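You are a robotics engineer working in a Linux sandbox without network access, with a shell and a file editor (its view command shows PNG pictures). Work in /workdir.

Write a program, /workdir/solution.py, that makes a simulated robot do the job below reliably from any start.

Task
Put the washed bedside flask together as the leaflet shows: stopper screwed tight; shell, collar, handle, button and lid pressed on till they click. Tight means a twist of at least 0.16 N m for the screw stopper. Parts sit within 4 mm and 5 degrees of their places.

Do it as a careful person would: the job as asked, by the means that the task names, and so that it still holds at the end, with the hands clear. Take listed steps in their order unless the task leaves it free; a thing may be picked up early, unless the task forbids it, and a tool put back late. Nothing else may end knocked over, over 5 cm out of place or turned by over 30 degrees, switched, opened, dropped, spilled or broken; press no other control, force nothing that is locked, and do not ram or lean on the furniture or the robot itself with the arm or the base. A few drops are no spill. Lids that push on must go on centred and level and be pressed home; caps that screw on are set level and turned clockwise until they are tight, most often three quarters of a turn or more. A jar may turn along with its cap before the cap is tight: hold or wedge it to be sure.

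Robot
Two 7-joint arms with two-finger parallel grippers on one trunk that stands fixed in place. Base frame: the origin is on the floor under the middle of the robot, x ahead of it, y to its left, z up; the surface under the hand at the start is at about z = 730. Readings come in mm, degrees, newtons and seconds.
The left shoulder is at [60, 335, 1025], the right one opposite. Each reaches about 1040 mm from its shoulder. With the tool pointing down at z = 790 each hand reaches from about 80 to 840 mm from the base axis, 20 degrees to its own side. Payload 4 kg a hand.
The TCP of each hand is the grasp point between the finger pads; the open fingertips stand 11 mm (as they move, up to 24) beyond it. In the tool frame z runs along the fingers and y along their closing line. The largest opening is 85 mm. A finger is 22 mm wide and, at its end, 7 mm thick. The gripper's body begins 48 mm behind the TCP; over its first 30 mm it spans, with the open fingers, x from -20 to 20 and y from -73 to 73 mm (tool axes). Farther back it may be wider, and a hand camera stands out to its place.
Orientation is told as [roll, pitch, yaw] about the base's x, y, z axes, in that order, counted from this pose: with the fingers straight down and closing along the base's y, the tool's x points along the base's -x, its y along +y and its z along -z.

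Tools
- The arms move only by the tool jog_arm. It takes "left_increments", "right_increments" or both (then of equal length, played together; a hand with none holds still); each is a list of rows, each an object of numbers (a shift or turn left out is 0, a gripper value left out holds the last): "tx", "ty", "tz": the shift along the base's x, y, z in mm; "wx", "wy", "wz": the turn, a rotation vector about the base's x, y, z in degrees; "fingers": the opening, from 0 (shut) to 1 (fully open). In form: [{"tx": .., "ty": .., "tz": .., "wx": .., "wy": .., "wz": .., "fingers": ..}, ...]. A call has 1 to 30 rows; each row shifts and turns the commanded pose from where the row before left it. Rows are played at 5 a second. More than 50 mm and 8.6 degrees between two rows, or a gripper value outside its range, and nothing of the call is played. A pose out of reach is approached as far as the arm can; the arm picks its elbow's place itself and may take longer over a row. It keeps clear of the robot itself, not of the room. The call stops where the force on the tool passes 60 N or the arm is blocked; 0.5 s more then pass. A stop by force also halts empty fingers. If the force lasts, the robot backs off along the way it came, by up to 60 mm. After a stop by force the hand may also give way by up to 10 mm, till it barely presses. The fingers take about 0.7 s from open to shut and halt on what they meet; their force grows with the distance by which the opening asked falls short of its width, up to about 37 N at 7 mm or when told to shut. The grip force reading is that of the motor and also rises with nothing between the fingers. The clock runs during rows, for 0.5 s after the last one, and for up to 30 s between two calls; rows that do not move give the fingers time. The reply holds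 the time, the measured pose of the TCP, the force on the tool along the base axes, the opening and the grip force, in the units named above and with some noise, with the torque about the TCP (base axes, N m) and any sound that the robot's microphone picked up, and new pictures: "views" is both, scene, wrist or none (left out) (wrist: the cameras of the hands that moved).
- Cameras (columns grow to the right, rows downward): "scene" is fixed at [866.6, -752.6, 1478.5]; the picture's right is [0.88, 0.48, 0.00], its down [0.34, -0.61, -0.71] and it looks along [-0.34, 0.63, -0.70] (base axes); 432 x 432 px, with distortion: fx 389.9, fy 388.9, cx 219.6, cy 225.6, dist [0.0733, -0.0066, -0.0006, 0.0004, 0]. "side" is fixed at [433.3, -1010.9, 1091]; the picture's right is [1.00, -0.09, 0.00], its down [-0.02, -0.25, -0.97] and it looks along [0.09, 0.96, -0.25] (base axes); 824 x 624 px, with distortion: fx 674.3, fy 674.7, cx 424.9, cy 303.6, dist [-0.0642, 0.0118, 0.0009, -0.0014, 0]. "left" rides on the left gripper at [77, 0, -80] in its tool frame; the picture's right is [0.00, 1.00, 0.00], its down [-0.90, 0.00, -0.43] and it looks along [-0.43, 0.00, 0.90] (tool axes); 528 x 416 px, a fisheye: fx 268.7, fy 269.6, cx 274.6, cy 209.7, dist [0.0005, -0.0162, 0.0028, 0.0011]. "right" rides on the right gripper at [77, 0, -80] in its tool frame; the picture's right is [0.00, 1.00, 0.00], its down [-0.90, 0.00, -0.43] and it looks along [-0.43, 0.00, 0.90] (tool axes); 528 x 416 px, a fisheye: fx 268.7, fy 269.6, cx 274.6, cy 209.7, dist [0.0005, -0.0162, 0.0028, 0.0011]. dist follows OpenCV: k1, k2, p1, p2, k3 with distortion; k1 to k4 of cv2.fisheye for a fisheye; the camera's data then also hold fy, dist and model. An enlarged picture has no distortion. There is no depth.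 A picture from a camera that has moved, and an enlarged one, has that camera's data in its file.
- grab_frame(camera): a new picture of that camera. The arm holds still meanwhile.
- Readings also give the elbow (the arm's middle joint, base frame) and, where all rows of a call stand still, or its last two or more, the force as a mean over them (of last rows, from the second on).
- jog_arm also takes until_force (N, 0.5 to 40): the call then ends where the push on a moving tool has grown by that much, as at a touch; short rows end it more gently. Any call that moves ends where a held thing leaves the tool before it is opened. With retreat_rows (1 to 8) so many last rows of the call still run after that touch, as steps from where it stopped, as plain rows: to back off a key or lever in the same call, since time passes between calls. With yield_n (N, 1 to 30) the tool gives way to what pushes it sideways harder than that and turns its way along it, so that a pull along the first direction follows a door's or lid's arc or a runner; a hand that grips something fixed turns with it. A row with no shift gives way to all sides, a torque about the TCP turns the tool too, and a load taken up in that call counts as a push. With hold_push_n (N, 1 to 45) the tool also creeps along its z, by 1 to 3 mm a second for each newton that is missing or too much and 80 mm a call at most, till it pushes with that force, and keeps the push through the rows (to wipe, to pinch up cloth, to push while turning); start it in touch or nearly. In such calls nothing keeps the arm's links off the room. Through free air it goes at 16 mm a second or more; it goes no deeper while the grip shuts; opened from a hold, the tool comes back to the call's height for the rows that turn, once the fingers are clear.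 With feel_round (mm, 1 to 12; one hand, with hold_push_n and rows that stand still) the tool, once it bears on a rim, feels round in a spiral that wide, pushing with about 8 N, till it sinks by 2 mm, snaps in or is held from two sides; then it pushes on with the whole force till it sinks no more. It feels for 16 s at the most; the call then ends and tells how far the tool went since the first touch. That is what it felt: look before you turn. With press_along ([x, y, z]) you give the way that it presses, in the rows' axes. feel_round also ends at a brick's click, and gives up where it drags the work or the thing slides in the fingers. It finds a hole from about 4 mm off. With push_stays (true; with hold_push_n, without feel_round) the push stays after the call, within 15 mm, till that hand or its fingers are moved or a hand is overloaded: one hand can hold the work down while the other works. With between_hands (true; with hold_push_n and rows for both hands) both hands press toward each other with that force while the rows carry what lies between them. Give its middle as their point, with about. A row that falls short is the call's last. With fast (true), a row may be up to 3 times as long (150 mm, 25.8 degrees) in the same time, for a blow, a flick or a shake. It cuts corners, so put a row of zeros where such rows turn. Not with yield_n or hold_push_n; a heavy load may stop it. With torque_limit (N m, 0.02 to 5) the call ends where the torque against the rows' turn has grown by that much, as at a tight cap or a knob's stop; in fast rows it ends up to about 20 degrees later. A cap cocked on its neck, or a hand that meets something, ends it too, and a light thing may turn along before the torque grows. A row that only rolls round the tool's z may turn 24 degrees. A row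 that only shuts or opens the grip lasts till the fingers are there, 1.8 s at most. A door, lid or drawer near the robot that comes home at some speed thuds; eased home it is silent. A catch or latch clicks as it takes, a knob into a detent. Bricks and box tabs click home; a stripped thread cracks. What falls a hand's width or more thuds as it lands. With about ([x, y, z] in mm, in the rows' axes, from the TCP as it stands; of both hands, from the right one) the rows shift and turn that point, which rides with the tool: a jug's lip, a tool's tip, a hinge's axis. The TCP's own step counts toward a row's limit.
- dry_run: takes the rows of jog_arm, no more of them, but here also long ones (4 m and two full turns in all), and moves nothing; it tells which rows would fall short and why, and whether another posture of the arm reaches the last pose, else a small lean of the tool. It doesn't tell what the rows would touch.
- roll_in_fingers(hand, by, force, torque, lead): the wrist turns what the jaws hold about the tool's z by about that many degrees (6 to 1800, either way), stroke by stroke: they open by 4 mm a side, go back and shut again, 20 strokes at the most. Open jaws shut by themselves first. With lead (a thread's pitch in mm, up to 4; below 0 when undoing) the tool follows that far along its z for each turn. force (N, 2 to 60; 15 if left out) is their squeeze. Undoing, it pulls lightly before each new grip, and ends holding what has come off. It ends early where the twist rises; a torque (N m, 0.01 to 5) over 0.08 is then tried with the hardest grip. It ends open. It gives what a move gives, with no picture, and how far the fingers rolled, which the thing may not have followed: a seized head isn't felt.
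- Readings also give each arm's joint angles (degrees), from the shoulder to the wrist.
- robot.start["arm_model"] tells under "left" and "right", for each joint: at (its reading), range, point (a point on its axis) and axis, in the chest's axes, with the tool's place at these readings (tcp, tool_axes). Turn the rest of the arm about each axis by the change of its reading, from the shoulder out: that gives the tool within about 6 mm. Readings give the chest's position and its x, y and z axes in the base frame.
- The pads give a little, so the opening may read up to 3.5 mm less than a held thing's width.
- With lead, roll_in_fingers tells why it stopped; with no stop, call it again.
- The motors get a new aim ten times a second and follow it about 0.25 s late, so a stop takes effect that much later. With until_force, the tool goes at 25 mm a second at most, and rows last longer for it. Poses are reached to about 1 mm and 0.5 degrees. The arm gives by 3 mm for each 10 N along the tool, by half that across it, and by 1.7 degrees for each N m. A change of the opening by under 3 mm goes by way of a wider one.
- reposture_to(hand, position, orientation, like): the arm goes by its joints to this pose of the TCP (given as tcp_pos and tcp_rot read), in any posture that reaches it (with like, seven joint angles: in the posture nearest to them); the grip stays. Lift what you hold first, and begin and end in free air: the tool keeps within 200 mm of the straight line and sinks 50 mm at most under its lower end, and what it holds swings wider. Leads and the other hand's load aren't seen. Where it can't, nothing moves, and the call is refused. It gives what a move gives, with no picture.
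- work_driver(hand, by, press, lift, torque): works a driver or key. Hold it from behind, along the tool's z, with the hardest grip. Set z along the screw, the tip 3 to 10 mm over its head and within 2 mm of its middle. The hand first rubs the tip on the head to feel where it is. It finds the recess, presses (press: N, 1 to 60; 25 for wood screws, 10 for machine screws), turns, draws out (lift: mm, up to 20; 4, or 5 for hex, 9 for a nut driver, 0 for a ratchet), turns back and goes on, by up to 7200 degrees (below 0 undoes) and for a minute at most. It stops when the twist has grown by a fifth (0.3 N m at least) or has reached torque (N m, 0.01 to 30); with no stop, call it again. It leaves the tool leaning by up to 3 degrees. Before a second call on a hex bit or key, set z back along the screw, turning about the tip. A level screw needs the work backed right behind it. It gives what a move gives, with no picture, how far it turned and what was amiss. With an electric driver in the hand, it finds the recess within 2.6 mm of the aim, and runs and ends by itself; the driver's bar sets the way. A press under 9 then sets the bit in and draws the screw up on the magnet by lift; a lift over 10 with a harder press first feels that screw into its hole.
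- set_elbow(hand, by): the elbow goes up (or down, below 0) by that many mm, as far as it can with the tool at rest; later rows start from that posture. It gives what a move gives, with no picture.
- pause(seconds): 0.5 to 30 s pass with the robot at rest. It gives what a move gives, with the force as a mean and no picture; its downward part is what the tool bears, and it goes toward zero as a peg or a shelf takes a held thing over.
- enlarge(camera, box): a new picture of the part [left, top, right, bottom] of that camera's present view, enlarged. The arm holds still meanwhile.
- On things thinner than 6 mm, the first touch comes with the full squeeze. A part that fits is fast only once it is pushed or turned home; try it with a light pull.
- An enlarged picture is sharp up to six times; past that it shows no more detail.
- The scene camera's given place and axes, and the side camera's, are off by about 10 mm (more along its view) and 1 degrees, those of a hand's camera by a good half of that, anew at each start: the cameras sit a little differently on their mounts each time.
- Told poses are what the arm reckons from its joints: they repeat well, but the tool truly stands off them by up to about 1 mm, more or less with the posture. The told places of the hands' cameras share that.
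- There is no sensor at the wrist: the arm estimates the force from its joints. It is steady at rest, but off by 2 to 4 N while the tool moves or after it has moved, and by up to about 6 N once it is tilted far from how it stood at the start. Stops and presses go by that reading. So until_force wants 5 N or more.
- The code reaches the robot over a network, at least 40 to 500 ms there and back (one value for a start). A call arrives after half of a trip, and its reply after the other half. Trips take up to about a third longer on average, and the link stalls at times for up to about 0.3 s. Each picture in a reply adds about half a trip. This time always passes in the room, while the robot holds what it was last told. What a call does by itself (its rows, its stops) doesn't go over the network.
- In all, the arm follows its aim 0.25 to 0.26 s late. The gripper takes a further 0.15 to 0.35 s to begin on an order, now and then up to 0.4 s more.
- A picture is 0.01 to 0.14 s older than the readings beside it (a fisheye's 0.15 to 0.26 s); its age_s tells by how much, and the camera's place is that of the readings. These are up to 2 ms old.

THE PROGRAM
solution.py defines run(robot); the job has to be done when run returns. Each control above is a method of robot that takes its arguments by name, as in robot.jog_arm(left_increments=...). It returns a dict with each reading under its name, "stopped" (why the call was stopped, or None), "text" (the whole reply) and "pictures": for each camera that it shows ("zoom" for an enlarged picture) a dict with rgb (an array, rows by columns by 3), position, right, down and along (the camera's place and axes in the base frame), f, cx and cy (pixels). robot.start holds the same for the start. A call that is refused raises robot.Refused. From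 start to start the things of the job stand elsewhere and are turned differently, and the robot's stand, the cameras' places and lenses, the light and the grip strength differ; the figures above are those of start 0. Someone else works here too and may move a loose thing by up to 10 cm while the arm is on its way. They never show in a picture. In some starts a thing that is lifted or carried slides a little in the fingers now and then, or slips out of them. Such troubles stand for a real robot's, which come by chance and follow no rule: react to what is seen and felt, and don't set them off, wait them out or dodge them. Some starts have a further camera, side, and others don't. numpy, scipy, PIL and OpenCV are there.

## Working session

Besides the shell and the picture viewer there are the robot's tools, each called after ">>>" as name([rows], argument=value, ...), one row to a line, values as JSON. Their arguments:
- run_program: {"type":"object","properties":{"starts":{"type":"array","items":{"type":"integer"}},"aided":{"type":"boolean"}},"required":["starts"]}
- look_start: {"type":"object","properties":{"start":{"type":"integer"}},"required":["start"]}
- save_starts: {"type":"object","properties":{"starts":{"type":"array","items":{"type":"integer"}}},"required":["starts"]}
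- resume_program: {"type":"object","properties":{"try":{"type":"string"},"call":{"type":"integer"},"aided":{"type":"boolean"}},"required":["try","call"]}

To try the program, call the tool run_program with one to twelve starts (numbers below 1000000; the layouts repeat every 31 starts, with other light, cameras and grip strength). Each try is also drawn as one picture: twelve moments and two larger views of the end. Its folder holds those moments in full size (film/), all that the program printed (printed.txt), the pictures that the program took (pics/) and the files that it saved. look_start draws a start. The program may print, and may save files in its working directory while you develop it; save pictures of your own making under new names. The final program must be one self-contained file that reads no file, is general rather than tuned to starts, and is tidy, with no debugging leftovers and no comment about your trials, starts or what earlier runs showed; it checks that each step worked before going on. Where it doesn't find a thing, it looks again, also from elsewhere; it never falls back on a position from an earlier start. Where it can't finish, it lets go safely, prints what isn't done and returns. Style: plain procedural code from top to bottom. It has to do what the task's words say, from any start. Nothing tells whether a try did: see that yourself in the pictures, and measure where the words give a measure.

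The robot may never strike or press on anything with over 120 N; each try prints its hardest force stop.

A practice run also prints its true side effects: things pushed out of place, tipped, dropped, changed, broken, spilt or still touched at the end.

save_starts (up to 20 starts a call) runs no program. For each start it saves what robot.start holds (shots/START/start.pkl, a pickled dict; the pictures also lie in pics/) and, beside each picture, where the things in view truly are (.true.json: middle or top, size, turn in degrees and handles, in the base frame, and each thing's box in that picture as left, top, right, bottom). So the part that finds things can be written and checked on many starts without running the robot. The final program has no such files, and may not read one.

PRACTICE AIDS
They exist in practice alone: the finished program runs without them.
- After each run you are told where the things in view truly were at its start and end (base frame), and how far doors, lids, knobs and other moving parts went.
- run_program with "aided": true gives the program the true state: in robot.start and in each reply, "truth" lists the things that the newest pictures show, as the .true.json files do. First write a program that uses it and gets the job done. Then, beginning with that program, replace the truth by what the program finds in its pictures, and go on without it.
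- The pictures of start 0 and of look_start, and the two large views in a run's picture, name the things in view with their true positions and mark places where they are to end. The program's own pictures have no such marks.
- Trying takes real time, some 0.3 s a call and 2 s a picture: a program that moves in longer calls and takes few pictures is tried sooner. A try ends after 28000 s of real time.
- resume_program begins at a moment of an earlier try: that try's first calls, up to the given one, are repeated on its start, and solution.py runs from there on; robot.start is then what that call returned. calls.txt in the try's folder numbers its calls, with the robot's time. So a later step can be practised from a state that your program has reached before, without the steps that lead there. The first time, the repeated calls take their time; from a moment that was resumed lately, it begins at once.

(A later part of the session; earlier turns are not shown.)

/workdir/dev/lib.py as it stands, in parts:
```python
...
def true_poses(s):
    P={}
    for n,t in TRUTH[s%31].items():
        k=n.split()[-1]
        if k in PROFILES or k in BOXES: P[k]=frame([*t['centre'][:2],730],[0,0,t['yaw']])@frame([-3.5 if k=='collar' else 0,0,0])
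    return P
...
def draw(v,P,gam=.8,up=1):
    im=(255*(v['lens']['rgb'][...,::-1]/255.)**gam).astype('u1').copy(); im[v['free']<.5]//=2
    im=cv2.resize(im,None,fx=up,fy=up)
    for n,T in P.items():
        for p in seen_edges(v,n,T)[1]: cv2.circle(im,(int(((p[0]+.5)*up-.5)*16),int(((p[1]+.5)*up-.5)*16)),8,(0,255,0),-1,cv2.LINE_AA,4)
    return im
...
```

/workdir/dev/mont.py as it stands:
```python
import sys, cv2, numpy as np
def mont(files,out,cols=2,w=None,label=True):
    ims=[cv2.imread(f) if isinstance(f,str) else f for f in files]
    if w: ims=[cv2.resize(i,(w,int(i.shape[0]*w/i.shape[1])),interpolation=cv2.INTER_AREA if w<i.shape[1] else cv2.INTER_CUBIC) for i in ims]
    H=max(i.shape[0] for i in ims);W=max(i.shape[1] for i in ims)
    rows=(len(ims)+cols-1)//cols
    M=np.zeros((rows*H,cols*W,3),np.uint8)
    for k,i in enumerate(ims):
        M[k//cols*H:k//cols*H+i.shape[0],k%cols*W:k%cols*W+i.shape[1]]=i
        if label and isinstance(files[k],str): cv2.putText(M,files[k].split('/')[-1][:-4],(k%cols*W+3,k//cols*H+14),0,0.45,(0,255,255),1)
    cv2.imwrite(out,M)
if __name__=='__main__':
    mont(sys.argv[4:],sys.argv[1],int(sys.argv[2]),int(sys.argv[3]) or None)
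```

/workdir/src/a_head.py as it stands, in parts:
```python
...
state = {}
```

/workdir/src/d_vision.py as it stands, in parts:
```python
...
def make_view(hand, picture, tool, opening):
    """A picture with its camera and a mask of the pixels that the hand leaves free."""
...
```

```bash
cd /workdir; grep -v '\]     ' runs/016_start29/dev.txt | grep -v -e FOUND -e ===== | cut -c1-170 | grep -v FORK; grep FORK runs/016_start29/dev.txt | sed 's/array//g' | cut -c1-150
```

```text
[25 44s] MOUNT [(array([0.9, 7.4, 1.8]), array([ 0.2, -0.1, -0. ])), (array([  5.3,  -1.2, -10.8]), array([-0.4,  0.5, -0.1]))]
[25 44s] PLAN foot 0.0 right tilt 0.0 goal [374.9  33.3 730. ] 0.0
[25 44s] PLAN cushion 0.4 left tilt 0.0 goal [383.    3.4 742. ] -30.0
[28 80s] SIGHT cushion ok 0.62 [426.8 253.2 730. ] moved [ 0.9 -1.3  0. ] err [-0.2 -0.8  0. ] dyaw -0.0 tilt 0 z [730.0, 754.0]
[34 88s] SIGHT cushion ok 0.70 [426.4 253.5 730. ] moved [-0.4  0.3  0. ] err [-0.6 -0.5  0. ] dyaw -0.0 tilt 0 z [730.0, 754.0]
[36 94s] GRIP cushion 0.64 d [ 0.2  0.  -0.3] 1.5  err [-0.2 -0.1 -0. ] dyaw -0.0 tilt 0 z [779.0, 803.0]
[37 94s] SIGHT foot ok 0.86 [384.2   2.7 730. ] moved [ 1.2 -0.8  0. ] err [ 0.2 -0.3  0.5] dyaw 0.0 tilt 0 z [730.0, 753.0]
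[47 109s] SIGHT cushion ok 0.53 [384.2   2.8 742. ] moved [0.  0.1 0. ] err [-0.8 -0.2  0. ] dyaw -0.0 tilt 0 z [742.0, 766.0]
[47 109s] PLAN shell 0.0 left tilt 0.0 goal [384.2   2.7 742. ] -15.0
[49 114s] SIGHT shell ok 0.82 [556.3 106.3 730. ] moved [ 0.6 -2.5  0. ] err [-0.7 -0.7  0. ] dyaw 0.0 tilt 0 z [730.0, 880.0]
[55 122s] SIGHT shell ok 0.62 [556.5 106.5 730. ] moved [0.2 0.2 0. ] err [-0.5  0.5  0. ] dyaw 0.0 tilt 0 z [730.0, 880.0]
[57 127s] GRIP shell 0.73 d [ 0.1  0.  -0.9] 0.2  err [ 0.5  0.5 -0.1] dyaw 0.0 tilt 0 z [792.0, 942.0]
[58 127s] SIGHT foot ok 0.86 [384.8   2.9 730. ] moved [0.6 0.2 0. ] err [-0.2  0.9  0.5] dyaw 0.0 tilt 0 z [730.0, 753.0]
[68 142s] SIGHT shell ok 0.93 [384.9   2.  742. ] moved [ 0.1 -0.8  0. ] err [-0.1  0.   0. ] dyaw 0.0 tilt 0 z [742.0, 892.0]
[68 142s] PLAN liner 0.3 right tilt 0.0 goal [384.8   2.9 766. ] 15.0
[71 149s] SIGHT liner ok 0.78 [ 386.  -183.3  730. ] moved [0.4 0.4 0. ] err [-1.   0.7  0.3] dyaw 0.0 tilt 0 z [730.0, 893.0]
[77 157s] SIGHT liner ok 0.60 [ 385.6 -183.4  730. ] moved [-0.4 -0.1  0. ] err [-1.4  0.6 -0.7] dyaw 0.0 tilt 0 z [730.0, 893.0]
[79 161s] GRIP liner 0.73 d [-0.1 -0.  -1. ] -0.1  err [-1.1  0.7  0.1] dyaw 0.0 tilt 0 z [918.0, 1081.0]
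[80 161s] SIGHT shell ok 0.47 [384.6   2.8 742. ] moved [-0.1 -0.1  0. ] err [-0.4  0.8  0. ] dyaw 0.0 tilt 0 z [742.0, 892.0]
[93 188s] SIGHT liner ok 0.75 [385.1   3.8 766. ] moved [0.5 1.  0. ] err [-0.9 -0.2  0.3] dyaw 0.0 tilt 0 z [766.0, 929.0]
[93 188s] PLAN spacer 1.0 right tilt 0.0 goal [384.6   2.8 886.7] 0.0
[95 193s] SIGHT spacer ok 0.86 [456.2 170.5 730. ] moved [ 0.3 -0.1  0. ] err [-0.8  0.5 -0.2] dyaw -0.0 tilt 0 z [730.0, 750.0]
[101 200s] SIGHT spacer ok 0.86 [456.  170.1 730. ] moved [-0.2 -0.4  0. ] err [-1.   0.1 -0.2] dyaw -0.0 tilt 0 z [730.0, 750.0]
[103 205s] GRIP spacer 0.88 d [ 0.1 -0.  -0.9] -0.2  err [-0.7 -0.1 -0.5] dyaw -0.0 tilt 0 z [955.0, 975.0]
[104 205s] SIGHT liner ok 0.71 [385.4   3.9 766. ] moved [0.8 1.1 0. ] err [-0.6 -0.1  0.3] dyaw 0.0 tilt 0 z [766.0, 929.0]
[114 222s] SIGHT spacer ok 0.78 [385.4   3.6 886.7] moved [-0.  -0.4  0. ] err [-0.6  0.6 -0.5] dyaw -0.0 tilt 0 z [887.0, 907.0]
[114 222s] PLAN seal 0.6 left tilt 0.0 goal [385.4   3.9 917.5] -30.0
[117 231s] SIGHT seal ok 0.74 [546.5 197.6 730. ] moved [ 0.6 -1.2  0. ] err [-0.5 -0.4  0.2] dyaw -0.0 tilt 0 z [730.0, 745.0]
[123 239s] SIGHT seal ok 0.60 [546.  197.5 730. ] moved [-0.5 -0.1  0. ] err [ 0.  -0.5 -0.8] dyaw -0.0 tilt 0 z [730.0, 745.0]
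[125 244s] GRIP seal 0.87 d [ 0.6  0.  -1.8] -0.2  err [-0.9 -0.2 -0.3] dyaw -0.0 tilt 1 z [955.0, 970.0]
[126 244s] SIGHT liner ok 0.73 [385.5   3.9 766. ] moved [ 0.1 -0.   0. ] err [-0.5 -0.1  0.3] dyaw 0.0 tilt 0 z [766.0, 929.0]
[136 260s] SIGHT seal ok 0.60 [385.7   3.8 917.5] moved [ 0.2 -0.   0. ] err [-1.3 -0.2 -0.2] dyaw -0.0 tilt 0 z [918.0, 933.0]
[136 260s] PLAN collar 2.1 right tilt 0.0 goal [385.5   3.9 882. ] 150.0
[139 268s] SIGHT collar ok 0.88 [ 571.2 -257.7  730. ] moved [0.8 0.5 0. ] err [-0.1  0.8 -0.2] dyaw -0.4 tilt 0 z [730.0, 794.0]
[145 276s] SIGHT collar ok 0.78 [ 571.6 -257.5  730. ] moved [0.4 0.1 0. ] err [ 0.3  0.9 -0.2] dyaw -0.5 tilt 0 z [730.0, 794.0]
[147 282s] GRIP collar 0.88 d [ 1.3  0.  -1.7] 0.2 ADOPTED err [ 0.5 -0.4  0.9] dyaw 0.2 tilt 0 z [959.0, 1023.0]
[148 282s] SIGHT shell ok 0.84 [384.9   2.9 742. ] moved [-0.7 -1.   0. ] err [-1.1 -0.1  0. ] dyaw 0.0 tilt 0 z [742.0, 892.0]
[158 299s] SIGHT collar ok 0.70 [383.9   3.1 882. ] moved [-1.   0.3  0. ] err [-1.1 -0.1 -0.2] dyaw 0.4 tilt 0 z [882.0, 946.0]
[158 299s] PLAN handle 1.1 right tilt 0.0 goal [330.4  34.3 805.5] 150.0
[160 304s] SIGHT handle ok 0.75 [502.8 -67.7 730. ] moved [ 0.8 -0.9  0. ] err [-0.2  0.3  0.2] dyaw 0.5 tilt 0 z [730.0, 847.0]
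[166 313s] SIGHT handle ok 0.72 [502.8 -68.  730. ] moved [-0.  -0.2  0. ] err [-0.2  0.  -0.8] dyaw 0.5 tilt 0 z [730.0, 847.0]
[169 322s] GRIP handle 0.73 d [ 0.3  0.  -1.2] -0.0  err [-0.3 -0.  -0.5] dyaw 0.4 tilt 0 z [849.0, 966.0]
[170 322s] SIGHT collar ok 0.74 [385.    2.8 882. ] moved [ 0.1 -0.1  0. ] err [-0.  -0.4 -0.2] dyaw 0.1 tilt 0 z [882.0, 946.0]
[183 339s] SIGHT handle ok 0.67 [329.1  35.1 805.5] moved [-1.4  0.9  0. ] err [-1.9  1.1 -1.2] dyaw -0.9 tilt 0 z [806.0, 923.0]
[183 339s] PLAN strainer 1.0 left tilt 10.0 goal [385.    2.8 888.3] 15.0
[186 349s] SIGHT strainer ok 0.79 [351.5 -89.9 730. ] moved [ 0.9 -0.7  0. ] err [-0.5  0.1 -0.2] dyaw -0.0 tilt 0 z [730.0, 798.0]
[192 356s] SIGHT strainer ok 0.72 [350.5 -89.7 730. ] moved [-0.9  0.1  0. ] err [-0.5  0.3 -0.2] dyaw -0.0 tilt 0 z [730.0, 798.0]
[194 361s] GRIP strainer 0.78 d [ 1.2  0.  -1.2] 0.1  err [-1.2 -0.6 -0.4] dyaw -0.0 tilt 0 z [972.0, 1040.0]
[195 361s] SIGHT collar ok 0.83 [384.6   3.2 882. ] moved [-0.4  0.3  0. ] err [-0.4 -0.1 -0.2] dyaw 0.2 tilt 0 z [882.0, 946.0]
[205 379s] SIGHT strainer ok 0.92 [384.7   3.5 888.3] moved [0.1 0.3 0. ] err [-0.3  0.5  0.1] dyaw -0.0 tilt 0 z [888.0, 956.0]
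[205 379s] PLAN stopper 0.6 right tilt 10.0 goal [384.6   3.2 944.5] 30.0
[208 388s] SIGHT stopper ok 0.90 [ 625.6 -153.4  730. ] moved [ 0.3 -0.3  0. ] err [-0.4  0.6  0. ] dyaw 0.0 tilt 0 z [730.0, 764.0]
[214 396s] SIGHT stopper ok 0.84 [ 625.4 -153.7  730. ] moved [-0.2 -0.3  0. ] err [-0.6  0.3  0. ] dyaw 0.0 tilt 0 z [730.0, 764.0]
[216 401s] GRIP stopper 0.60 d [ 1.2 -0.  -1.2] 0.5  err [-1.1 -1.   0.3] dyaw 0.0 tilt 0 z [982.0, 1016.0]
[217 401s] SIGHT collar ok 0.85 [384.7   3.  882. ] moved [ 0.1 -0.2  0. ] err [-0.3 -0.3 -0.2] dyaw 0.1 tilt 0 z [882.0, 946.0]
[227 417s] SIGHT stopper ok 0.88 [385.    2.8 944.5] moved [ 0.2 -0.2  0. ] err [-0.  -0.2  0.5] dyaw 0.0 tilt 0 z [944.0, 978.0]
[230 424s] SIGHT collar ok 0.67 [385.4   3.  882. ] moved [0.6 0.  0. ] err [ 0.3 -0.4 -0.2] dyaw 3.1 tilt 0 z [882.0, 946.0]
[307 538s] SIGHT collar ok 0.80 [385.2   3.8 882. ] moved [-0.2  0.8  0. ] err [ 0.1  0.4 -0.2] dyaw 0.3 tilt 0 z [882.0, 946.0]
[307 538s] PLAN button 0.2 right tilt 0.0 goal [385.2   3.8 962.3] -15.0
[311 552s] SIGHT button ok 0.85 [375.4 196.5 730. ] moved [ 0.9 -0.7  0. ] err [-0.6  0.5  0. ] dyaw -0.0 tilt 0 z [730.0, 752.0]
[317 559s] SIGHT button ok 0.85 [375.2 196.8 730. ] moved [-0.3  0.3  0. ] err [-0.8 -0.2  0. ] dyaw -0.0 tilt 0 z [730.0, 752.0]
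[319 563s] GRIP button 0.80 d [0.1 0.  0.3] 0.2  err [-0.5  0.8  0.1] dyaw -0.0 tilt 1 z [999.0, 1021.0]
[320 563s] SIGHT stopper ok 0.78 [384.8   3.  938.5] moved [-0.4 -0.8  0. ] err [-1.2 -0.   0.5] dyaw -0.0 tilt 0 z [938.0, 972.0]
[330 578s] SIGHT button ok 0.78 [384.9   3.1 962.3] moved [0.1 0.2 0. ] err [-1.1  0.1  0.3] dyaw -0.0 tilt 0 z [962.0, 984.0]
[330 578s] PLAN lid 1.4 right tilt 10.0 goal [384.8   3.  946. ] 75.0
[332 583s] SIGHT lid ok 0.87 [ 326.8 -335.   730. ] moved [-0.1 -0.3  0. ] err [-0.2  0.   0.5] dyaw -0.0 tilt 0 z [730.0, 777.0]
[338 592s] SIGHT lid ok 0.83 [ 327.2 -334.9  730. ] moved [0.4 0.1 0. ] err [ 0.2  0.1 -0.5] dyaw -0.0 tilt 0 z [730.0, 777.0]
[340 597s] GRIP lid 0.89 d [ 0.3 -0.  -1. ] -0.0  err [ 0.   0.2 -0.1] dyaw -0.0 tilt 0 z [1009.0, 1057.0]
[341 597s] SIGHT stopper ok 0.50 [386.2   1.3 938.5] moved [ 1.4 -1.7  0. ] err [ 0.2 -1.7  0.5] dyaw -0.0 tilt 0 z [938.0, 972.0]
[361 623s] SIGHT lid ok 0.90 [385.7   2.5 946. ] moved [-0.5  1.3  0. ] err [-0.3  0.5 -0.5] dyaw -0.0 tilt 0 z [946.0, 993.0]
[362 627s] END
[234 436s] FORK -1.0 0 [(([385.,   3., 961.]), -70.0, 0, [944.0, 978.0]), (([386.,   3., 741.]), -153.0, 0, [730.0, 753.0])]
[235 437s] FORK -1.0 0 [(([385.,   3., 961.]), -70.0, 0, [944.0, 978.0]), (([386.,   3., 741.]), -153.0, 0, [730.0, 753.0])]
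[236 438s] FORK -1.0 0 [(([385.,   3., 961.]), -70.0, 0, [944.0, 978.0]), (([386.,   3., 741.]), -153.0, 0, [730.0, 753.0])]
[250 470s] FORK 0.1 315 [(([386.,   2., 958.]), -23.0, 0, [941.0, 975.0]), (([386.,   2., 741.]), -154.0, 0, [730.0, 753.0])]
[252 472s] FORK -0.2 330 [(([385.,   2., 958.]), -38.0, 0, [941.0, 975.0]), (([386.,   2., 741.]), -154.0, 0, [730.0, 753.0])]
[254 474s] FORK 0.2 345 [(([385.,   2., 958.]), -53.0, 0, [940.0, 975.0]), (([386.,   2., 741.]), -154.0, 0, [730.0, 753.0])]
[256 476s] FORK -0.4 348 [(([385.,   2., 958.]), -56.0, 0, [940.0, 975.0]), (([386.,   2., 741.]), -154.0, 0, [730.0, 753.0])]
[258 478s] FORK -0.0 363 [(([385.,   2., 957.]), -71.0, 0, [940.0, 975.0]), (([386.,   2., 741.]), -154.0, 0, [730.0, 753.0])]
[260 481s] FORK -0.5 378 [(([385.,   2., 957.]), -86.0, 0, [940.0, 974.0]), (([386.,   2., 741.]), -154.0, 0, [730.0, 753.0])]
[262 483s] FORK -0.4 393 [(([385.,   2., 957.]), -101.0, 0, [940.0, 974.0]), (([386.,   2., 741.]), -154.0, 0, [730.0, 753.0])]
[264 485s] FORK 1.4 408 [(([385.,   3., 957.]), -116.0, 0, [940.0, 974.0]), (([385.,   2., 741.]), -154.0, 0, [730.0, 753.0])]
[266 487s] FORK 0.9 411 [(([385.,   3., 957.]), -119.0, 0, [940.0, 974.0]), (([385.,   2., 741.]), -154.0, 0, [730.0, 753.0])]
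[268 490s] FORK 0.8 414 [(([385.,   3., 957.]), -122.0, 0, [940.0, 974.0]), (([385.,   2., 741.]), -154.0, 0, [730.0, 753.0])]
[270 492s] FORK 0.8 417 [(([385.,   2., 957.]), -125.0, 0, [940.0, 974.0]), (([385.,   2., 741.]), -154.0, 0, [730.0, 753.0])]
[272 494s] FORK 0.3 420 [(([385.,   3., 957.]), -128.0, 0, [940.0, 974.0]), (([385.,   2., 741.]), -154.0, 0, [730.0, 753.0])]
[274 496s] FORK 0.1 423 [(([385.,   3., 957.]), -131.0, 0, [940.0, 974.0]), (([385.,   2., 741.]), -154.0, 0, [730.0, 753.0])]
[276 498s] FORK -1.0 438 [(([385.,   3., 957.]), -146.0, 0, [939.0, 974.0]), (([385.,   2., 741.]), -154.0, 0, [730.0, 753.0])]
[278 501s] FORK -0.9 453 [(([385.,   4., 956.]), -161.0, 0, [939.0, 974.0]), (([385.,   2., 741.]), -154.0, 0, [730.0, 753.0])]
[280 503s] FORK 0.4 468 [(([385.,   3., 956.]), -176.0, 0, [939.0, 973.0]), (([385.,   2., 741.]), -154.0, 0, [730.0, 753.0])]
[282 505s] FORK 0.6 471 [(([385.,   3., 956.]), -179.0, 0, [939.0, 973.0]), (([385.,   2., 741.]), -154.0, 0, [730.0, 753.0])]
[284 507s] FORK 0.6 474 [(([385.,   3., 956.]), 178.0, 0, [939.0, 973.0]), (([385.,   2., 741.]), -154.0, 0, [730.0, 753.0])]
[286 510s] FORK 0.2 477 [(([385.,   3., 956.]), 175.0, 0, [939.0, 973.0]), (([385.,   2., 741.]), -154.0, 0, [730.0, 753.0])]
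[288 512s] FORK -1.6 480 [(([385.,   4., 956.]), 172.0, 0, [939.0, 973.0]), (([385.,   2., 741.]), -154.0, 0, [730.0, 753.0])]
[290 514s] FORK -0.6 495 [(([386.,   4., 956.]), 157.0, 0, [939.0, 973.0]), (([385.,   2., 741.]), -154.0, 0, [730.0, 753.0])]
[292 517s] FORK 0.4 510 [(([386.,   3., 956.]), 142.0, 0, [939.0, 973.0]), (([385.,   2., 741.]), -154.0, 0, [730.0, 753.0])]
[294 519s] FORK 0.2 513 [(([386.,   3., 956.]), 139.0, 0, [939.0, 973.0]), (([385.,   2., 741.]), -154.0, 0, [730.0, 753.0])]
[296 521s] FORK -0.1 516 [(([386.,   3., 956.]), 136.0, 0, [939.0, 973.0]), (([386.,   2., 741.]), -154.0, 0, [730.0, 753.0])]
[298 524s] FORK 2.5 531 [(([386.,   3., 956.]), 121.0, 0, [938.0, 973.0]), (([385.,   2., 741.]), -154.0, 0, [730.0, 753.0])]
[300 526s] FORK 3.0 534 [(([386.,   3., 956.]), 118.0, 0, [938.0, 973.0]), (([385.,   2., 741.]), -154.0, 0, [730.0, 753.0])]
```

```bash
cd /workdir && for s in 0 5; do grep -v '\]     ' runs/016_start$s/dev.txt | grep -e SIGHT -e GRIP -e PLAN -e MOUNT | cut -c1-170; done; grep FOUND runs/016_start5/dev.txt | cut -d' ' -f4- | tr '\n' ' '; ls runs/016_start0/pics | head -50 | tr '\n' ' '
```

```text
[25 41s] MOUNT [(array([-2. ,  3.2, -0.3]), array([-0.3,  0.4, -0.4])), (array([ 3.9,  1.8, -9.5]), array([0.5, 0.4, 0.2]))]
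[25 41s] PLAN foot 0.0 right tilt 0.0 goal [527.7 -42.9 730. ] 0.0
[27 75s] SIGHT foot ok 0.72 [603.2  11.1 730. ] moved [1.  0.6 0. ] err [0.2 0.1 0.5] dyaw 0.0 tilt 0 z [730.0, 753.0]
[33 83s] SIGHT foot ok 0.63 [602.7  11.7 730. ] moved [-0.6  0.6  0. ] err [-0.3  0.7  0.5] dyaw 0.0 tilt 0 z [730.0, 753.0]
[35 87s] GRIP foot 0.87 d [ 0.3  0.  -1. ] -0.2  err [ 0.   0.9 -0.4] dyaw 0.0 tilt 0 z [755.0, 778.0]
[41 96s] PLAN foot 0.0 right tilt 0.0 goal [527.7 -42.9 730. ] 0.0
[41 96s] PLAN cushion 0.9 right tilt 20.0 goal [527.7 -42.9 742. ] -15.0
[43 102s] SIGHT cushion ok 0.84 [767.1 -94.7 730. ] moved [-0.6 -0.9  0. ] err [ 0.1 -0.7  0. ] dyaw 0.0 tilt 0 z [730.0, 754.0]
[49 109s] SIGHT cushion ok 0.71 [767.3 -94.4 730. ] moved [0.2 0.3 0. ] err [ 0.3 -0.4  0. ] dyaw 0.0 tilt 0 z [730.0, 754.0]
[51 114s] GRIP cushion 0.68 d [ 0.6  0.  -0.5] 0.7  err [ 0.1  0.8 -0.5] dyaw 0.0 tilt 0 z [779.0, 803.0]
[52 114s] SIGHT foot ok 0.72 [527.9 -43.1 730. ] moved [ 0.3 -0.2  0. ] err [ 0.9 -0.1 -0.5] dyaw 0.0 tilt 0 z [730.0, 753.0]
[62 129s] SIGHT cushion ok 0.72 [527.4 -43.6 742. ] moved [-0.5 -0.5  0. ] err [-0.6  0.4  0. ] dyaw 0.0 tilt 0 z [742.0, 766.0]
[62 129s] PLAN shell 0.0 right tilt 0.0 goal [527.9 -43.1 742. ] -15.0
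[64 133s] SIGHT shell ok 0.37 [450.7  81.7 730. ] moved [1.4 0.1 0. ] err [-0.3  0.7  0. ] dyaw 0.0 tilt 0 z [730.0, 880.0]
[70 141s] SIGHT shell MISS 0.29 [450.6  81.5 730. ] moved [-0.1 -0.3  0. ] err [-0.4  0.5  0. ] dyaw 0.0 tilt 0 z [730.0, 880.0]
[26 52s] MOUNT [(array([  0.5,   5.3, -13.3]), array([ 0.2,  0.3, -0.5])), (array([ 0.9, -3.6, -9.6]), array([ 0.1, -0.3,  0. ]))]
[26 52s] PLAN foot 0.3 left tilt 0.0 goal [523.9  28.7 730. ] -15.0
[29 90s] SIGHT foot ok 0.91 [614.6  45.4 730. ] moved [-0.   0.3  0. ] err [-0.4 -0.6  0.5] dyaw -0.0 tilt 0 z [730.0, 753.0]
[35 100s] SIGHT foot ok 0.89 [614.5  45.6 730. ] moved [-0.   0.2  0. ] err [-0.5 -0.4  0.5] dyaw -0.0 tilt 0 z [730.0, 753.0]
[37 105s] GRIP foot 0.87 d [-0.3  0.   0.1] -0.3  err [-0.8 -0.1 -0.2] dyaw -0.0 tilt 0 z [754.0, 778.0]
[43 116s] PLAN foot 0.0 left tilt 0.0 goal [523.9  28.7 730. ] -15.0
[43 116s] PLAN cushion 1.1 right tilt 20.0 goal [523.9  28.7 742. ] 0.0
[46 127s] SIGHT cushion ok 0.78 [ 809.3 -183.2  730. ] moved [-0.2  1.   0. ] err [ 0.3 -0.2  0. ] dyaw -0.0 tilt 0 z [730.0, 754.0]
[51 135s] SIGHT cushion ok 0.76 [ 809.4 -184.1  730. ] moved [ 0.1 -0.9  0. ] err [ 0.4 -0.1  0. ] dyaw -0.0 tilt 0 z [730.0, 754.0]
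[53 141s] GRIP cushion 0.80 d [ 0.2  0.  -0.3] 0.2  err [-0.5  0.1 -0.3] dyaw -0.0 tilt 0 z [779.0, 803.0]
[54 141s] SIGHT foot ok 0.81 [523.7  29.4 730. ] moved [-0.2  0.7  0. ] err [-0.3 -0.6 -0.5] dyaw -0.0 tilt 0 z [730.0, 753.0]
[64 161s] SIGHT cushion ok 0.67 [523.9  29.9 742. ] moved [0.1 0.5 0. ] err [-0.1 -0.1  0. ] dyaw -0.0 tilt 0 z [742.0, 766.0]
[64 161s] PLAN shell 0.2 left tilt 0.0 goal [523.7  29.4 742. ] -15.0
[67 170s] SIGHT shell ok 0.80 [585.4 169.7 730. ] moved [-0.2 -1.8  0. ] err [-0.6 -0.3  0. ] dyaw -0.0 tilt 0 z [730.0, 880.0]
[73 180s] SIGHT shell ok 0.80 [585.4 169.4 730. ] moved [ 0.1 -0.3  0. ] err [-0.6 -0.6  0. ] dyaw -0.0 tilt 0 z [730.0, 880.0]
[75 186s] GRIP shell 0.69 d [-0.  -0.  -0.1] 0.2  err [-0.4 -0.5 -0.3] dyaw -0.0 tilt 0 z [792.0, 942.0]
[76 186s] SIGHT foot ok 0.88 [523.6  29.  730. ] moved [-0.1 -0.4  0. ] err [-0.4 -1.   0.5] dyaw -0.0 tilt 0 z [730.0, 753.0]
[86 205s] SIGHT shell ok 0.89 [523.8  29.6 742. ] moved [0.3 0.6 0. ] err [-0.2 -0.4  0. ] dyaw -0.0 tilt 0 z [742.0, 892.0]
[86 205s] PLAN liner inf None
button [651.7 -87.6] 0.0 seal [459.9 -53.3] 0.0 spacer [693.6 -21.1] 0.0 stopper [ 664.  -232.5] 0.0 foot [614.6  45.1] 0.0 cushion [ 809.5 -184.2] 0.0 handle [ 589.8 -125.8] -66.0 liner [1093.2 -499.3] 0.0 strainer [ 716.3 -159.9] 0.0 lid [ 805.1 -302.2] 0.0 collar [728.8  94.2] 44.0 shell [585.6 171.5] 0.0 000_left.json 000_left.png 000_right.json 000_right.png 000_scene.json 000_scene.png 000_side.json 000_side.png 006_left.json 006_left.png 008_left.json 008_left.png 011_left.json 011_left.png 013_left.json 013_left.png 016_left.json 016_left.png 021_right.json 021_right.png 023_right.json 023_right.png 026_right.json 026_right.png 028_right.json 028_right.png 031_right.json 031_right.png 034_zoom.json 034_zoom.png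 041_zoom.json 041_zoom.png 044_zoom.json 044_zoom.png 054_zoom.json 054_zoom.png 061_zoom.json 061_zoom.png 063_zoom.json 063_zoom.png 064_zoom.json 064_zoom.png 076_zoom.json 076_zoom.png 079_zoom.json 079_zoom.png 086_zoom.json 086_zoom.png 
```

View /workdir/runs/016_start29/film.png

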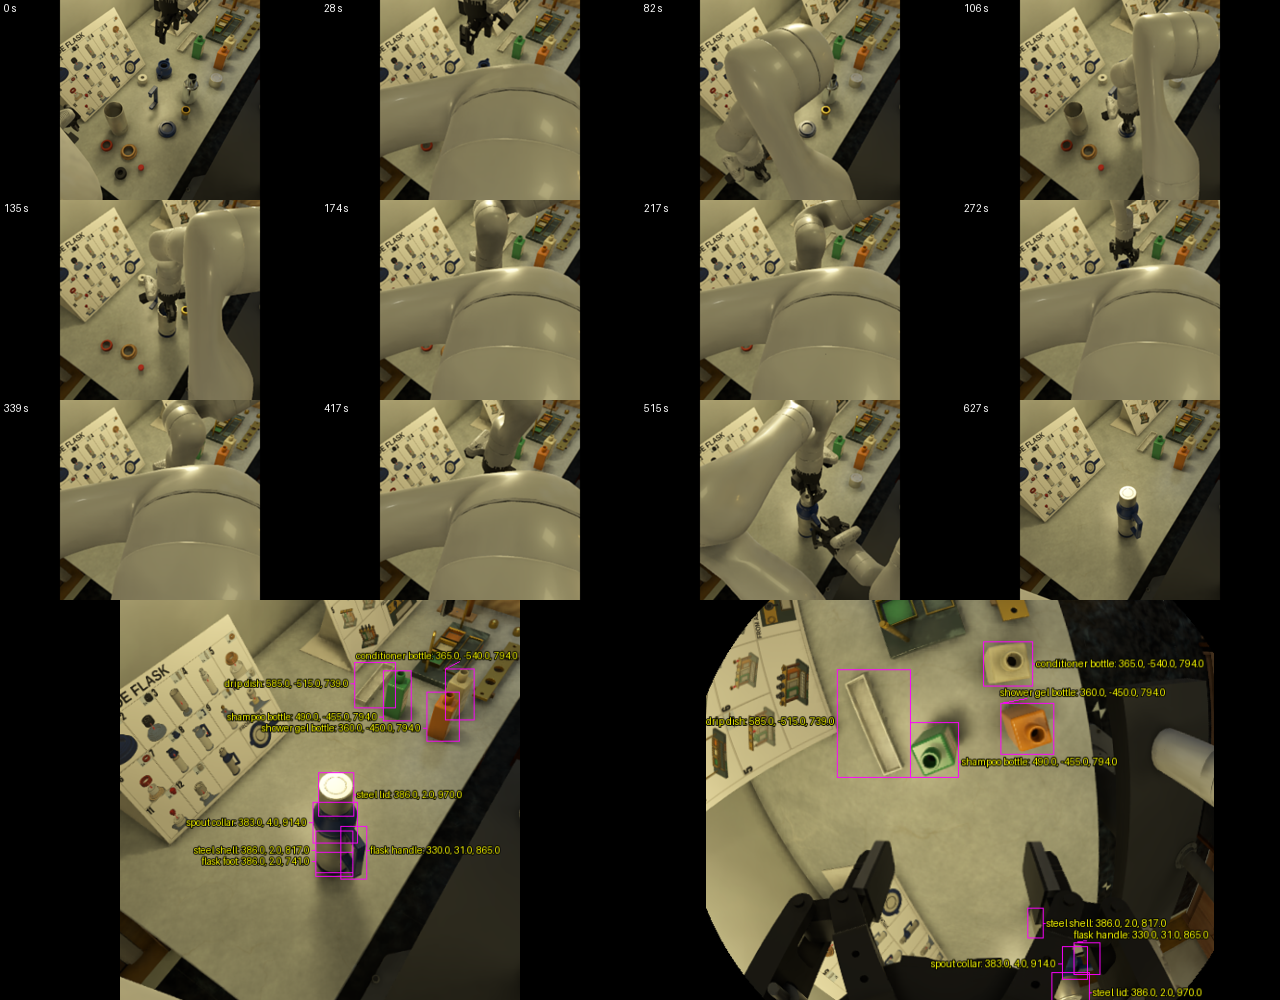

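```bash
cd /workdir && python - <<'E'
import pickle
V=pickle.load(open('runs/016_start29/views.pkl','rb'))
for v in V:
    if v['n']>155: print(v['n'],v['name'],[(k,v['truth'][k]['yaw']) for k in('foot','shell','collar','stopper') if k in v['truth']])
E
awk -F'[[ ]' '($2>=231&&$2<=249)||($2>=297&&$2<=306)||($2>=341)' runs/016_start29/dev.txt | grep -v FORK | cut -c1-200; tail -22 runs/011_start29/printed.txt | cut -c1-150
```

```text
158 collar [('foot', -153.0), ('shell', -97.0), ('collar', 150.0), ('stopper', -100.0)]
160 handle [('foot', -153.0), ('shell', -97.0), ('collar', 150.0), ('stopper', -100.0)]
166 handle [('foot', -153.0), ('shell', -97.0), ('collar', 150.0), ('stopper', -100.0)]
169 handle [('foot', -153.0), ('shell', -97.0), ('collar', 150.0), ('stopper', -100.0)]
170 collar [('foot', -153.0), ('shell', -97.0), ('collar', 150.0), ('stopper', -100.0)]
183 handle [('foot', -153.0), ('shell', -97.0), ('collar', 150.0), ('stopper', -100.0)]
186 strainer [('foot', -153.0), ('shell', -97.0), ('collar', 150.0), ('stopper', -100.0)]
192 strainer [('foot', -153.0), ('shell', -97.0), ('collar', 150.0), ('stopper', -100.0)]
194 strainer [('foot', -153.0), ('shell', -97.0), ('collar', 150.0), ('stopper', -100.0)]
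195 collar [('foot', -153.0), ('shell', -97.0), ('collar', 150.0), ('stopper', -100.0)]
205 strainer [('foot', -153.0), ('shell', -97.0), ('collar', 150.0), ('stopper', -100.0)]
208 stopper [('foot', -153.0), ('shell', -97.0), ('collar', 150.0), ('stopper', -100.0)]
214 stopper [('foot', -153.0), ('shell', -97.0), ('collar', 150.0), ('stopper', -100.0)]
216 stopper [('foot', -153.0), ('shell', -97.0), ('collar', 150.0), ('stopper', -70.0)]
217 collar [('foot', -153.0), ('shell', -97.0), ('collar', 150.0), ('stopper', -70.0)]
227 stopper [('foot', -153.0), ('shell', -97.0), ('collar', 150.0), ('stopper', -70.0)]
230 collar [('foot', -153.0), ('shell', -97.0), ('collar', 150.0), ('stopper', -70.0)]
307 collar [('foot', -154.0), ('shell', -94.0), ('collar', 153.0), ('stopper', 123.0)]
311 button [('foot', -154.0), ('shell', -94.0), ('collar', 153.0), ('stopper', 123.0)]
317 button [('foot', -154.0), ('shell', -94.0), ('collar', 153.0), ('stopper', 123.0)]
319 button [('foot', -154.0), ('shell', -94.0), ('collar', 153.0), ('stopper', 123.0)]
320 stopper [('foot', -154.0), ('shell', -94.0), ('collar', 153.0), ('stopper', 123.0)]
330 button [('foot', -154.0), ('shell', -94.0), ('collar', 153.0), ('stopper', 123.0)]
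332 lid [('foot', -154.0), ('shell', -94.0), ('collar', 153.0), ('stopper', 123.0)]
338 lid [('foot', -154.0), ('shell', -94.0), ('collar', 153.0), ('stopper', 123.0)]
340 lid [('foot', -154.0), ('shell', -94.0), ('collar', 153.0), ('stopper', 123.0)]
341 stopper [('foot', -154.0), ('shell', -94.0), ('collar', 153.0), ('stopper', 123.0)]
361 lid [('foot', -154.0), ('shell', -94.0), ('collar', 153.0), ('stopper', 123.0)]
[231 430s]     jog r 18  [265.3, 63.5, 938.7] [-0.5, 68.1, 152.7] F [-0.1, 0.7, 1.8] Tz 0.0 op 49.6 0.2 J [  88   51  -13   89   57   98 -152] right joints allow a turn about the tool's z of: [20.0, -
[232 433s]     jog r 11 {'until_force': 10} [310.9, 42.1, 917.4] [0.5, 67.9, 153.6] F [-0.4, -0.5, 0.1] Tz 0.05 op 49.6 0.0 J [  84   51  -11   95   60   92 -153] right joints allow a turn about the t
[233 434s]     jog r 3  [310.7, 42.3, 917.4] [0.5, 67.9, 153.6] F [-0.9, -0.7, -0.4] Tz 0.1 op 29.4 0.2 J [  84   51  -11   95   60   92 -153] right joints allow a turn about the tool's z of: [20.0, -
[237 440s]     jog l 5  [385.9, 2.9, 983.1] [0.1, -0.1, -75.9] F [-0.6, -0.6, -0.7] Tz 0.09 op 62.7 0.1 J [  54   24   12   89   -5   68 -144] left joints allow a turn about the tool's z of: [360.0, -
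[238 441s]     jog l 3  [385.4, 3.8, 983.6] [0.1, -0.2, -75.4] F [-0.8, 0.0, -0.1] Tz 0.17 op 62.7 0.1 J [  54   24   13   89   -5   68 -144] left joints allow a turn about the tool's z of: [360.0, -4
[239 443s]     jog l 3  [385.0, 2.3, 983.5] [-0.1, 0.3, -75.4] F [-0.4, -1.3, 0.6] Tz 0.14 op 62.7 0.0 J [  54   24   13   88   -5   69 -145] left joints allow a turn about the tool's z of: [360.0, -4
[240 445s]     jog l 3  [385.2, 2.4, 983.7] [0.0, 0.3, -75.7] F [-0.1, -2.0, 1.2] Tz 0.05 op 45.4 24.8 J [  54   24   13   88   -5   69 -144] left joints allow a turn about the tool's z of: [360.0, -4
[241 453s]     jog l 16 {'hold_push_n': 8} [385.8, 1.4, 980.0] [0.3, -0.3, -15.6] F [1.3, -1.6, 6.3] Tz 0.05 op 45.4 24.6 J [ 11  35 -57  87  31  74 124] left joints allow a turn about the tool's z of
[242 454s]     jog l 1  [385.4, 2.2, 980.0] [0.1, -0.4, -15.6] F [0.6, -2.9, 0.1] Tz 0.04 op 45.4 24.8 J [ 11  35 -57  87  31  74 124] left joints allow a turn about the tool's z of: [80.0, -340.0]
[243 456s]     jog l 3  [385.3, 2.3, 979.6] [0.1, 0.3, -15.6] F [0.3, -0.4, -0.3] Tz 0.09 op 58.9 0.0 J [ 11  36 -57  87  30  75 124] left joints allow a turn about the tool's z of: [80.0, -340.0]
[244 462s]     jog l 14  [384.9, 1.9, 979.6] [-0.2, -0.1, -75.4] F [0.1, -1.7, 0.2] Tz 0.02 op 58.9 0.1 J [  78   30   53   90  -25   72 -126] left joints allow a turn about the tool's z of: [360.0, 0
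[245 463s]     jog l 3  [385.2, 3.5, 980.3] [-0.2, -0.1, -75.7] F [0.0, -1.0, 0.0] Tz -0.01 op 58.9 0.0 J [  78   30   53   90  -25   73 -126] left joints allow a turn about the tool's z of: [360.0, 0
[246 464s]     jog l 3  [385.8, 2.7, 979.2] [0.3, 0.1, -75.7] F [-0.5, -1.3, -0.9] Tz 0.06 op 58.9 0.0 J [  79   30   53   90  -24   72 -126] left joints allow a turn about the tool's z of: [360.0, 0.
[247 465s]     jog l 3  [385.6, 3.1, 981.0] [-0.2, -0.1, -75.7] F [-0.7, -0.8, 0.0] Tz 0.02 op 58.9 0.2 J [  78   30   52   90  -25   73 -126] left joints allow a turn about the tool's z of: [360.0, 0
[248 467s]     jog l 3  [385.8, 3.2, 981.0] [-0.2, -0.1, -75.7] F [0.1, -0.2, -0.1] Tz 0.04 op 45.4 24.8 J [  78   30   52   90  -25   73 -126] left joints allow a turn about the tool's z of: [360.0, 
[249 468s]     jog l 1  [385.9, 2.8, 980.8] [-0.2, 0.0, -90.6] F [1.5, -1.0, -1.0] Tz -0.06 op 45.4 24.4 J [  71   27   40   89  -18   71 -117] left joints allow a turn about the tool's z of: [360.0, 
[297 522s]     jog l 1  [385.5, 2.1, 978.1] [0.0, -0.4, 53.9] F [-2.3, -1.5, -0.3] Tz 0.16 op 45.4 25.1 J [  5  47 -79  87  47  84  41] left joints allow a turn about the tool's z of: [150.0, -250.0]
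[299 524s]     jog l 1  [385.1, 2.4, 978.4] [-0.1, -0.2, 50.6] F [-1.2, -2.8, -1.5] Tz 0.24 op 45.4 24.3 J [  5  48 -80  87  47  84  44] left joints allow a turn about the tool's z of: [150.0, -260.0]
[301 527s]     jog l 1  [385.7, 3.8, 978.4] [-0.2, -0.1, 56.2] F [0.2, -1.3, 0.1] Tz -0.01 op 45.4 24.8 J [  5  46 -78  87  46  84  39] left joints allow a turn about the tool's z of: [150.0, -250.0]
[302 528s]     jog l 3  [385.8, 3.7, 978.3] [0.3, -0.3, 56.2] F [0.4, -0.3, 1.0] Tz 0.02 op 57.9 0.0 J [  5  47 -78  87  46  84  39] left joints allow a turn about the tool's z of: [150.0, -250.0]
[303 530s]     jog r 3  [310.5, 42.2, 917.5] [0.5, 67.9, 153.6] F [-0.5, -1.0, 0.6] Tz 0.3 op 60.8 0.1 J [  84   51  -11   95   60   92 -153] right joints allow a turn about the tool's z of: [20.0, -3
[304 532s]     jog r 4  [265.0, 63.9, 938.9] [-0.4, 67.9, 152.6] F [1.0, 0.1, 0.1] Tz 0.07 op 60.8 0.0 J [  88   51  -12   89   57   98 -151] right joints allow a turn about the tool's z of: [20.0, -3
[305 533s]     jog l 3  [385.4, 2.5, 1020.1] [0.2, -0.2, 56.2] F [-2.1, -1.2, -1.0] Tz 0.03 op 57.9 0.1 J [  5  44 -80  82  44  90  41] left joints allow a turn about the tool's z of: [150.0, -250.0]
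[306 538s]     jog r 21  [450.3, -449.7, 1059.9] [0.1, 0.1, 73.8] F [0.1, -0.5, 3.0] Tz 0.04 op 60.8 0.1 J [ 13  16  40  89 -10  79 -78] right joints allow a turn about the tool's z of: [140.0, -270.0
[341 597s] SIGHT stopper ok 0.50 [386.2   1.3 938.5] moved [ 1.4 -1.7  0. ] err [ 0.2 -1.7  0.5] dyaw -0.0 tilt 0 z [938.0, 972.0]
[342 599s]     jog r 2  [386.2, 1.9, 1052.3] [-0.3, 9.9, 134.9] F [0.4, -1.2, 0.8] Tz -0.05 op 57.3 25.2 J [ 60  22  12  79   5  80 -94] right joints allow a turn about the tool's z of: [90.0, -310.0]
[343 600s]     jog r 3  [386.3, 1.5, 1034.1] [-0.2, 9.9, 135.0] F [0.3, -0.9, 0.4] Tz -0.02 op 57.3 24.8 J [ 60  23  12  81   5  77 -95] right joints allow a turn about the tool's z of: [140.0, -320.0
[344 602s]     jog r 3  [386.3, 1.4, 1034.2] [-0.2, 9.9, 135.0] F [0.5, -1.0, 0.7] Tz -0.03 op 57.3 24.7 J [ 60  23  12  81   5  77 -95] right joints allow a turn about the tool's z of: [140.0, -320.0
[345 603s]     jog r 3  [386.1, 1.4, 1033.8] [0.3, 9.8, 135.5] F [0.6, -0.5, 1.0] Tz -0.01 op 57.3 24.7 J [ 60  23  12  81   5  78 -94] right joints allow a turn about the tool's z of: [140.0, -320.0]
[346 606s]     jog r 11 {'until_force': 7} [385.7, 1.9, 995.1] [0.0, 9.9, 134.9] F [1.3, -0.9, 0.2] Tz -0.05 op 57.3 24.6 J [ 60  24  12  86   5  71 -96] right joints allow a turn about the tool's z o
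[347 608s]     jog r 11 {'until_force': 6} [385.7, 2.4, 990.9] [-0.1, 9.9, 134.9] F [0.4, -1.6, 2.7] Tz 0.07 op 57.3 24.8 J [ 60  25  12  86   5  70 -96] right joints allow a turn about the tool's z o
[348 610s]     jog r 7 {'until_force': 6} [386.2, 1.8, 991.1] [-0.3, 9.8, 135.2] F [-0.5, -0.5, 3.4] Tz 0.03 op 57.3 24.2 J [ 60  24  12  87   5  70 -96] right joints allow a turn about the tool's z o
[349 611s]     jog r 1  [385.5, 1.6, 990.9] [-0.4, 9.8, 135.2] F [-0.3, 0.6, 4.8] Tz 0.0 op 57.3 24.8 J [ 60  24  12  87   5  70 -96] right joints allow a turn about the tool's z of: [140.0, -320.0]
[350 612s]     jog r 1  [385.3, 1.6, 990.8] [-0.3, 9.8, 135.2] F [0.0, 0.7, 4.6] Tz -0.03 op 57.3 25.3 J [ 60  24  12  87   5  70 -96] right joints allow a turn about the tool's z of: [140.0, -320.0]
[351 613s]     jog r 1  [385.4, 1.5, 990.7] [-0.3, 9.8, 135.3] F [-0.2, 1.3, 6.7] Tz -0.01 op 57.3 25.0 J [ 60  24  12  87   5  70 -96] right joints allow a turn about the tool's z of: [140.0, -320.0]
[352 614s]     jog r 1  [385.6, 1.8, 990.7] [-0.4, 9.8, 135.2] F [0.7, 0.0, 8.2] Tz 0.0 op 57.3 24.9 J [ 60  24  12  87   5  69 -96] right joints allow a turn about the tool's z of: [140.0, -320.0]
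[353 614s]     jog r 1  [385.6, 1.9, 990.7] [-0.4, 9.8, 135.2] F [0.7, 0.1, 8.2] Tz 0.0 op 57.3 24.8 J [ 60  24  12  87   5  70 -96] right joints allow a turn about the tool's z of: [140.0, -320.0]
[354 615s]     jog r 1  [385.9, 1.8, 990.6] [-0.4, 9.8, 135.2] F [-1.2, 0.4, 9.9] Tz 0.05 op 57.3 24.6 J [ 60  24  12  87   5  69 -96] right joints allow a turn about the tool's z of: [140.0, -320.0]
[355 616s]     jog r 1  [386.1, 2.1, 990.7] [-0.4, 9.8, 135.2] F [-1.2, -0.1, 10.3] Tz -0.02 op 57.3 25.0 J [ 60  24  12  87   5  69 -96] right joints allow a turn about the tool's z of: [140.0, -320.
[356 617s]     jog r 1  [386.2, 2.2, 990.6] [-0.4, 9.8, 135.2] F [-0.6, -0.1, 10.9] Tz -0.03 op 57.3 25.0 J [ 60  24  12  87   5  69 -96] right joints allow a turn about the tool's z of: [140.0, -320.
[357 618s]     jog r 1  [385.2, 1.7, 989.8] [-0.4, 9.8, 135.2] F [-1.4, 1.9, 12.2] Tz -0.05 op 57.3 25.0 J [ 60  24  12  87   5  69 -96] right joints allow a turn about the tool's z of: [140.0, -320.0
[358 619s]     jog r 1  [385.3, 1.5, 989.9] [-0.4, 9.8, 135.3] F [-0.2, 2.0, 4.7] Tz -0.09 op 57.3 24.0 J [ 60  24  12  87   5  69 -96] right joints allow a turn about the tool's z of: [140.0, -320.0]
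[359 621s]     jog r 3  [385.7, 1.4, 989.0] [-0.4, 10.0, 135.2] F [0.2, -0.8, 1.1] Tz -0.02 op 69.1 0.1 J [ 60  24  12  87   6  69 -96] right joints allow a turn about the tool's z of: [140.0, -320.0]
[360 623s]     jog r 6  [385.5, 1.3, 1039.1] [-0.4, 10.0, 135.2] F [1.0, 0.7, 0.1] Tz -0.06 op 69.1 0.1 J [ 60  22  12  81   6  78 -95] right joints allow a turn about the tool's z of: [140.0, -320.0]
[361 623s] SIGHT lid ok 0.90 [385.7   2.5 946. ] moved [-0.5  1.3  0. ] err [-0.3  0.5 -0.5] dyaw -0.0 tilt 0 z [946.0, 993.0]
[362 627s]     jog r 14  [450.9, -449.5, 1059.5] [0.2, 0.0, 73.0] F [0.4, 0.6, 0.5] Tz -0.03 op 69.1 0.1 J [ 14  16  42  89 -11  80 -78] right joints allow a turn about the tool's z of: [140.0, -270.0
[362 627s] END
[124.9, -102.4, 81.4, 126.5, 60.3, 41.4, 36.0]
stopper:130.0,939.0 collar:82.0,882.0 foot:-159.0,730.0 [384.8, 2.8, 978.4] [-0.1, 0.6, 130.0] F [-1.0, -0.3, 2.5] Tz -0.06 op 45.4 24.3
[ 1.  -1.1 -0.1]
126.1 [126.0, 82.0, 81.0, -159.0] [ 0.23 -0.39  0.  ] [0.3, -0.8, 2.5] 0.01 []
122.1 [122.0, 82.0, 81.0, -159.0] [ 0.05 -0.7   0.5 ] [-0.7, 1.9, 0.9] -0.07 []
118.3 [118.0, 82.0, 81.0, -159.0] [ 0.25 -0.68  0.6 ] [1.4, 1.6, 0.4] -0.04 []
114.1 [114.0, 82.0, 81.0, -159.0] [-0.14 -0.81  0.8 ] [0.4, 1.6, 2.2] -0.01 []
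110.1 [110.0, 82.0, 81.0, -159.0] [-0.26 -0.52  0.9 ] [1.9, 0.3, 2.8] -0.09 []
106.1 [106.0, 82.0, 81.0, -159.0] [ 0.02 -0.3   0.6 ] [1.6, -0.1, 2.1] -0.02 []
102.3 [102.0, 82.0, 81.0, -159.0] [ 0.25 -0.68  0.8 ] [-0.2, 0.3, 2.5] 0.02 []
98.2 [98.0, 82.0, 81.0, -159.0] [ 0.08 -1.1   1.7 ] [0.6, 0.5, 0.4] -0.04 []
94.2 [94.0, 81.0, 80.0, -159.0] [ 0.89 -1.24  1.3 ] [0.5, -2.7, 2.0] 0.1 []
90.3 [90.0, 81.0, 80.0, -159.0] [ 0.95 -2.14  1.8 ] [0.4, -2.0, 1.6] 0.15 []
86.3 [86.0, 81.0, 80.0, -160.0] [ 0.27 -2.49  1.2 ] [-2.3, -2.7, 1.9] 0.15 []
82.5 [83.0, 80.0, 79.0, -160.0] [-0.84 -2.26  0.9 ] [-1.8, -1.4, 1.3] 0.2 []
78.7 [79.0, 80.0, 79.0, -160.0] [-1.06 -2.08  0.9 ] [-1.5, -1.9, 1.1] 0.23 []
74.7 [75.0, 80.0, 79.0, -161.0] [-0.03 -3.91  0.4 ] [-3.0, -0.4, 2.4] 0.12 []
70.8 [71.0, 80.0, 79.0, -161.0] [-0.63 -3.85  0.5 ] [-2.7, -0.1, 0.1] 0.27 []
67.1 [69.0, 78.0, 77.0, -163.0] [ 0.38 -5.39  0.1 ] [-5.5, -0.6, 2.3] 0.32 []
63.1 [68.0, 77.0, 76.0, -164.0] [ 0.58 -6.88  0.  ] [-4.8, -1.7, 1.1] 0.44 []
58.9 [69.0, 78.0, 78.0, -162.0] [ 0.77 -5.26  1.5 ] [-6.9, -0.3, 0.1] 0.32 []
55.2 [67.0, 77.0, 76.0, -164.0] [-0.77 -7.67  1.1 ] [-4.4, 0.9, 1.6] 0.55 []
```

```bash
cd /workdir && cat >> dev/lib.py <<'E'
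def load_run(d):
    V=pickle.load(open(d+'/views.pkl','rb')); F=[f for f in sorted(glob.glob(d+'/pics/*.png'),key=lambda f:int(os.path.basename(f).split('_')[0])) if not os.path.basename(f).startswith('000')]
    assert len(F)==len(V),(len(F),len(V))
    for v,f in zip(V,F): v['file']=f
    return V
def open_view(e):
    state.update(mount=dict(e['mount']),held=e['held'],places=dict(e['places']))
    return make_view(e['hand'],{**e['lens'],'rgb':cv2.imread(e['file'])[...,::-1]},e['tool'],e['opening'])
def others_of(e):
    P=dict(e['places'])
    for n,g in e['held'].values(): P[n]=e['tool']@g
    return [(n,p) for n,p in P.items() if n!=e['name'] and np.linalg.norm((p-e['pose'])[:2,3])<160]
def survey_views(d):
    V=[open_view(e) for e in load_run(d)[:10]]
    return list(pickle.load(open(d+'/room.pkl','rb'))['first view'].values())+V
def sheet(path,ims,cols,w=400):
    ims=[cv2.resize(i,(w,int(w*ims[0].shape[0]/ims[0].shape[1])),interpolation=cv2.INTER_AREA) for i in ims]; ims+=[0*ims[0]]*(-len(ims)%cols)
    cv2.imwrite(path,np.vstack([np.hstack(ims[i:i+cols]) for i in range(0,len(ims),cols)]))
E
python - <<'E'
exec(open('/workdir/dev/lib.py').read())
V=load_run('runs/016_start0'); W=load_run('runs/016_start29')
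ims=[]
for e in V[-2:]+[w for w in W if w['n'] in(80,230,341,216)]:
    v=open_view(e); ims.append(draw(v,{}))
sheet('v/a.png',ims,3,440)
V=survey_views('runs/016_start5'); state['mount']=W[0]['mount']; state['mount']=load_run('runs/016_start5')[-1]['mount']
sheet('v/b.png',[draw(v,{'liner':true_poses(5)['liner']}) for v in V],4,400)
E
```

```text
(no output)
```

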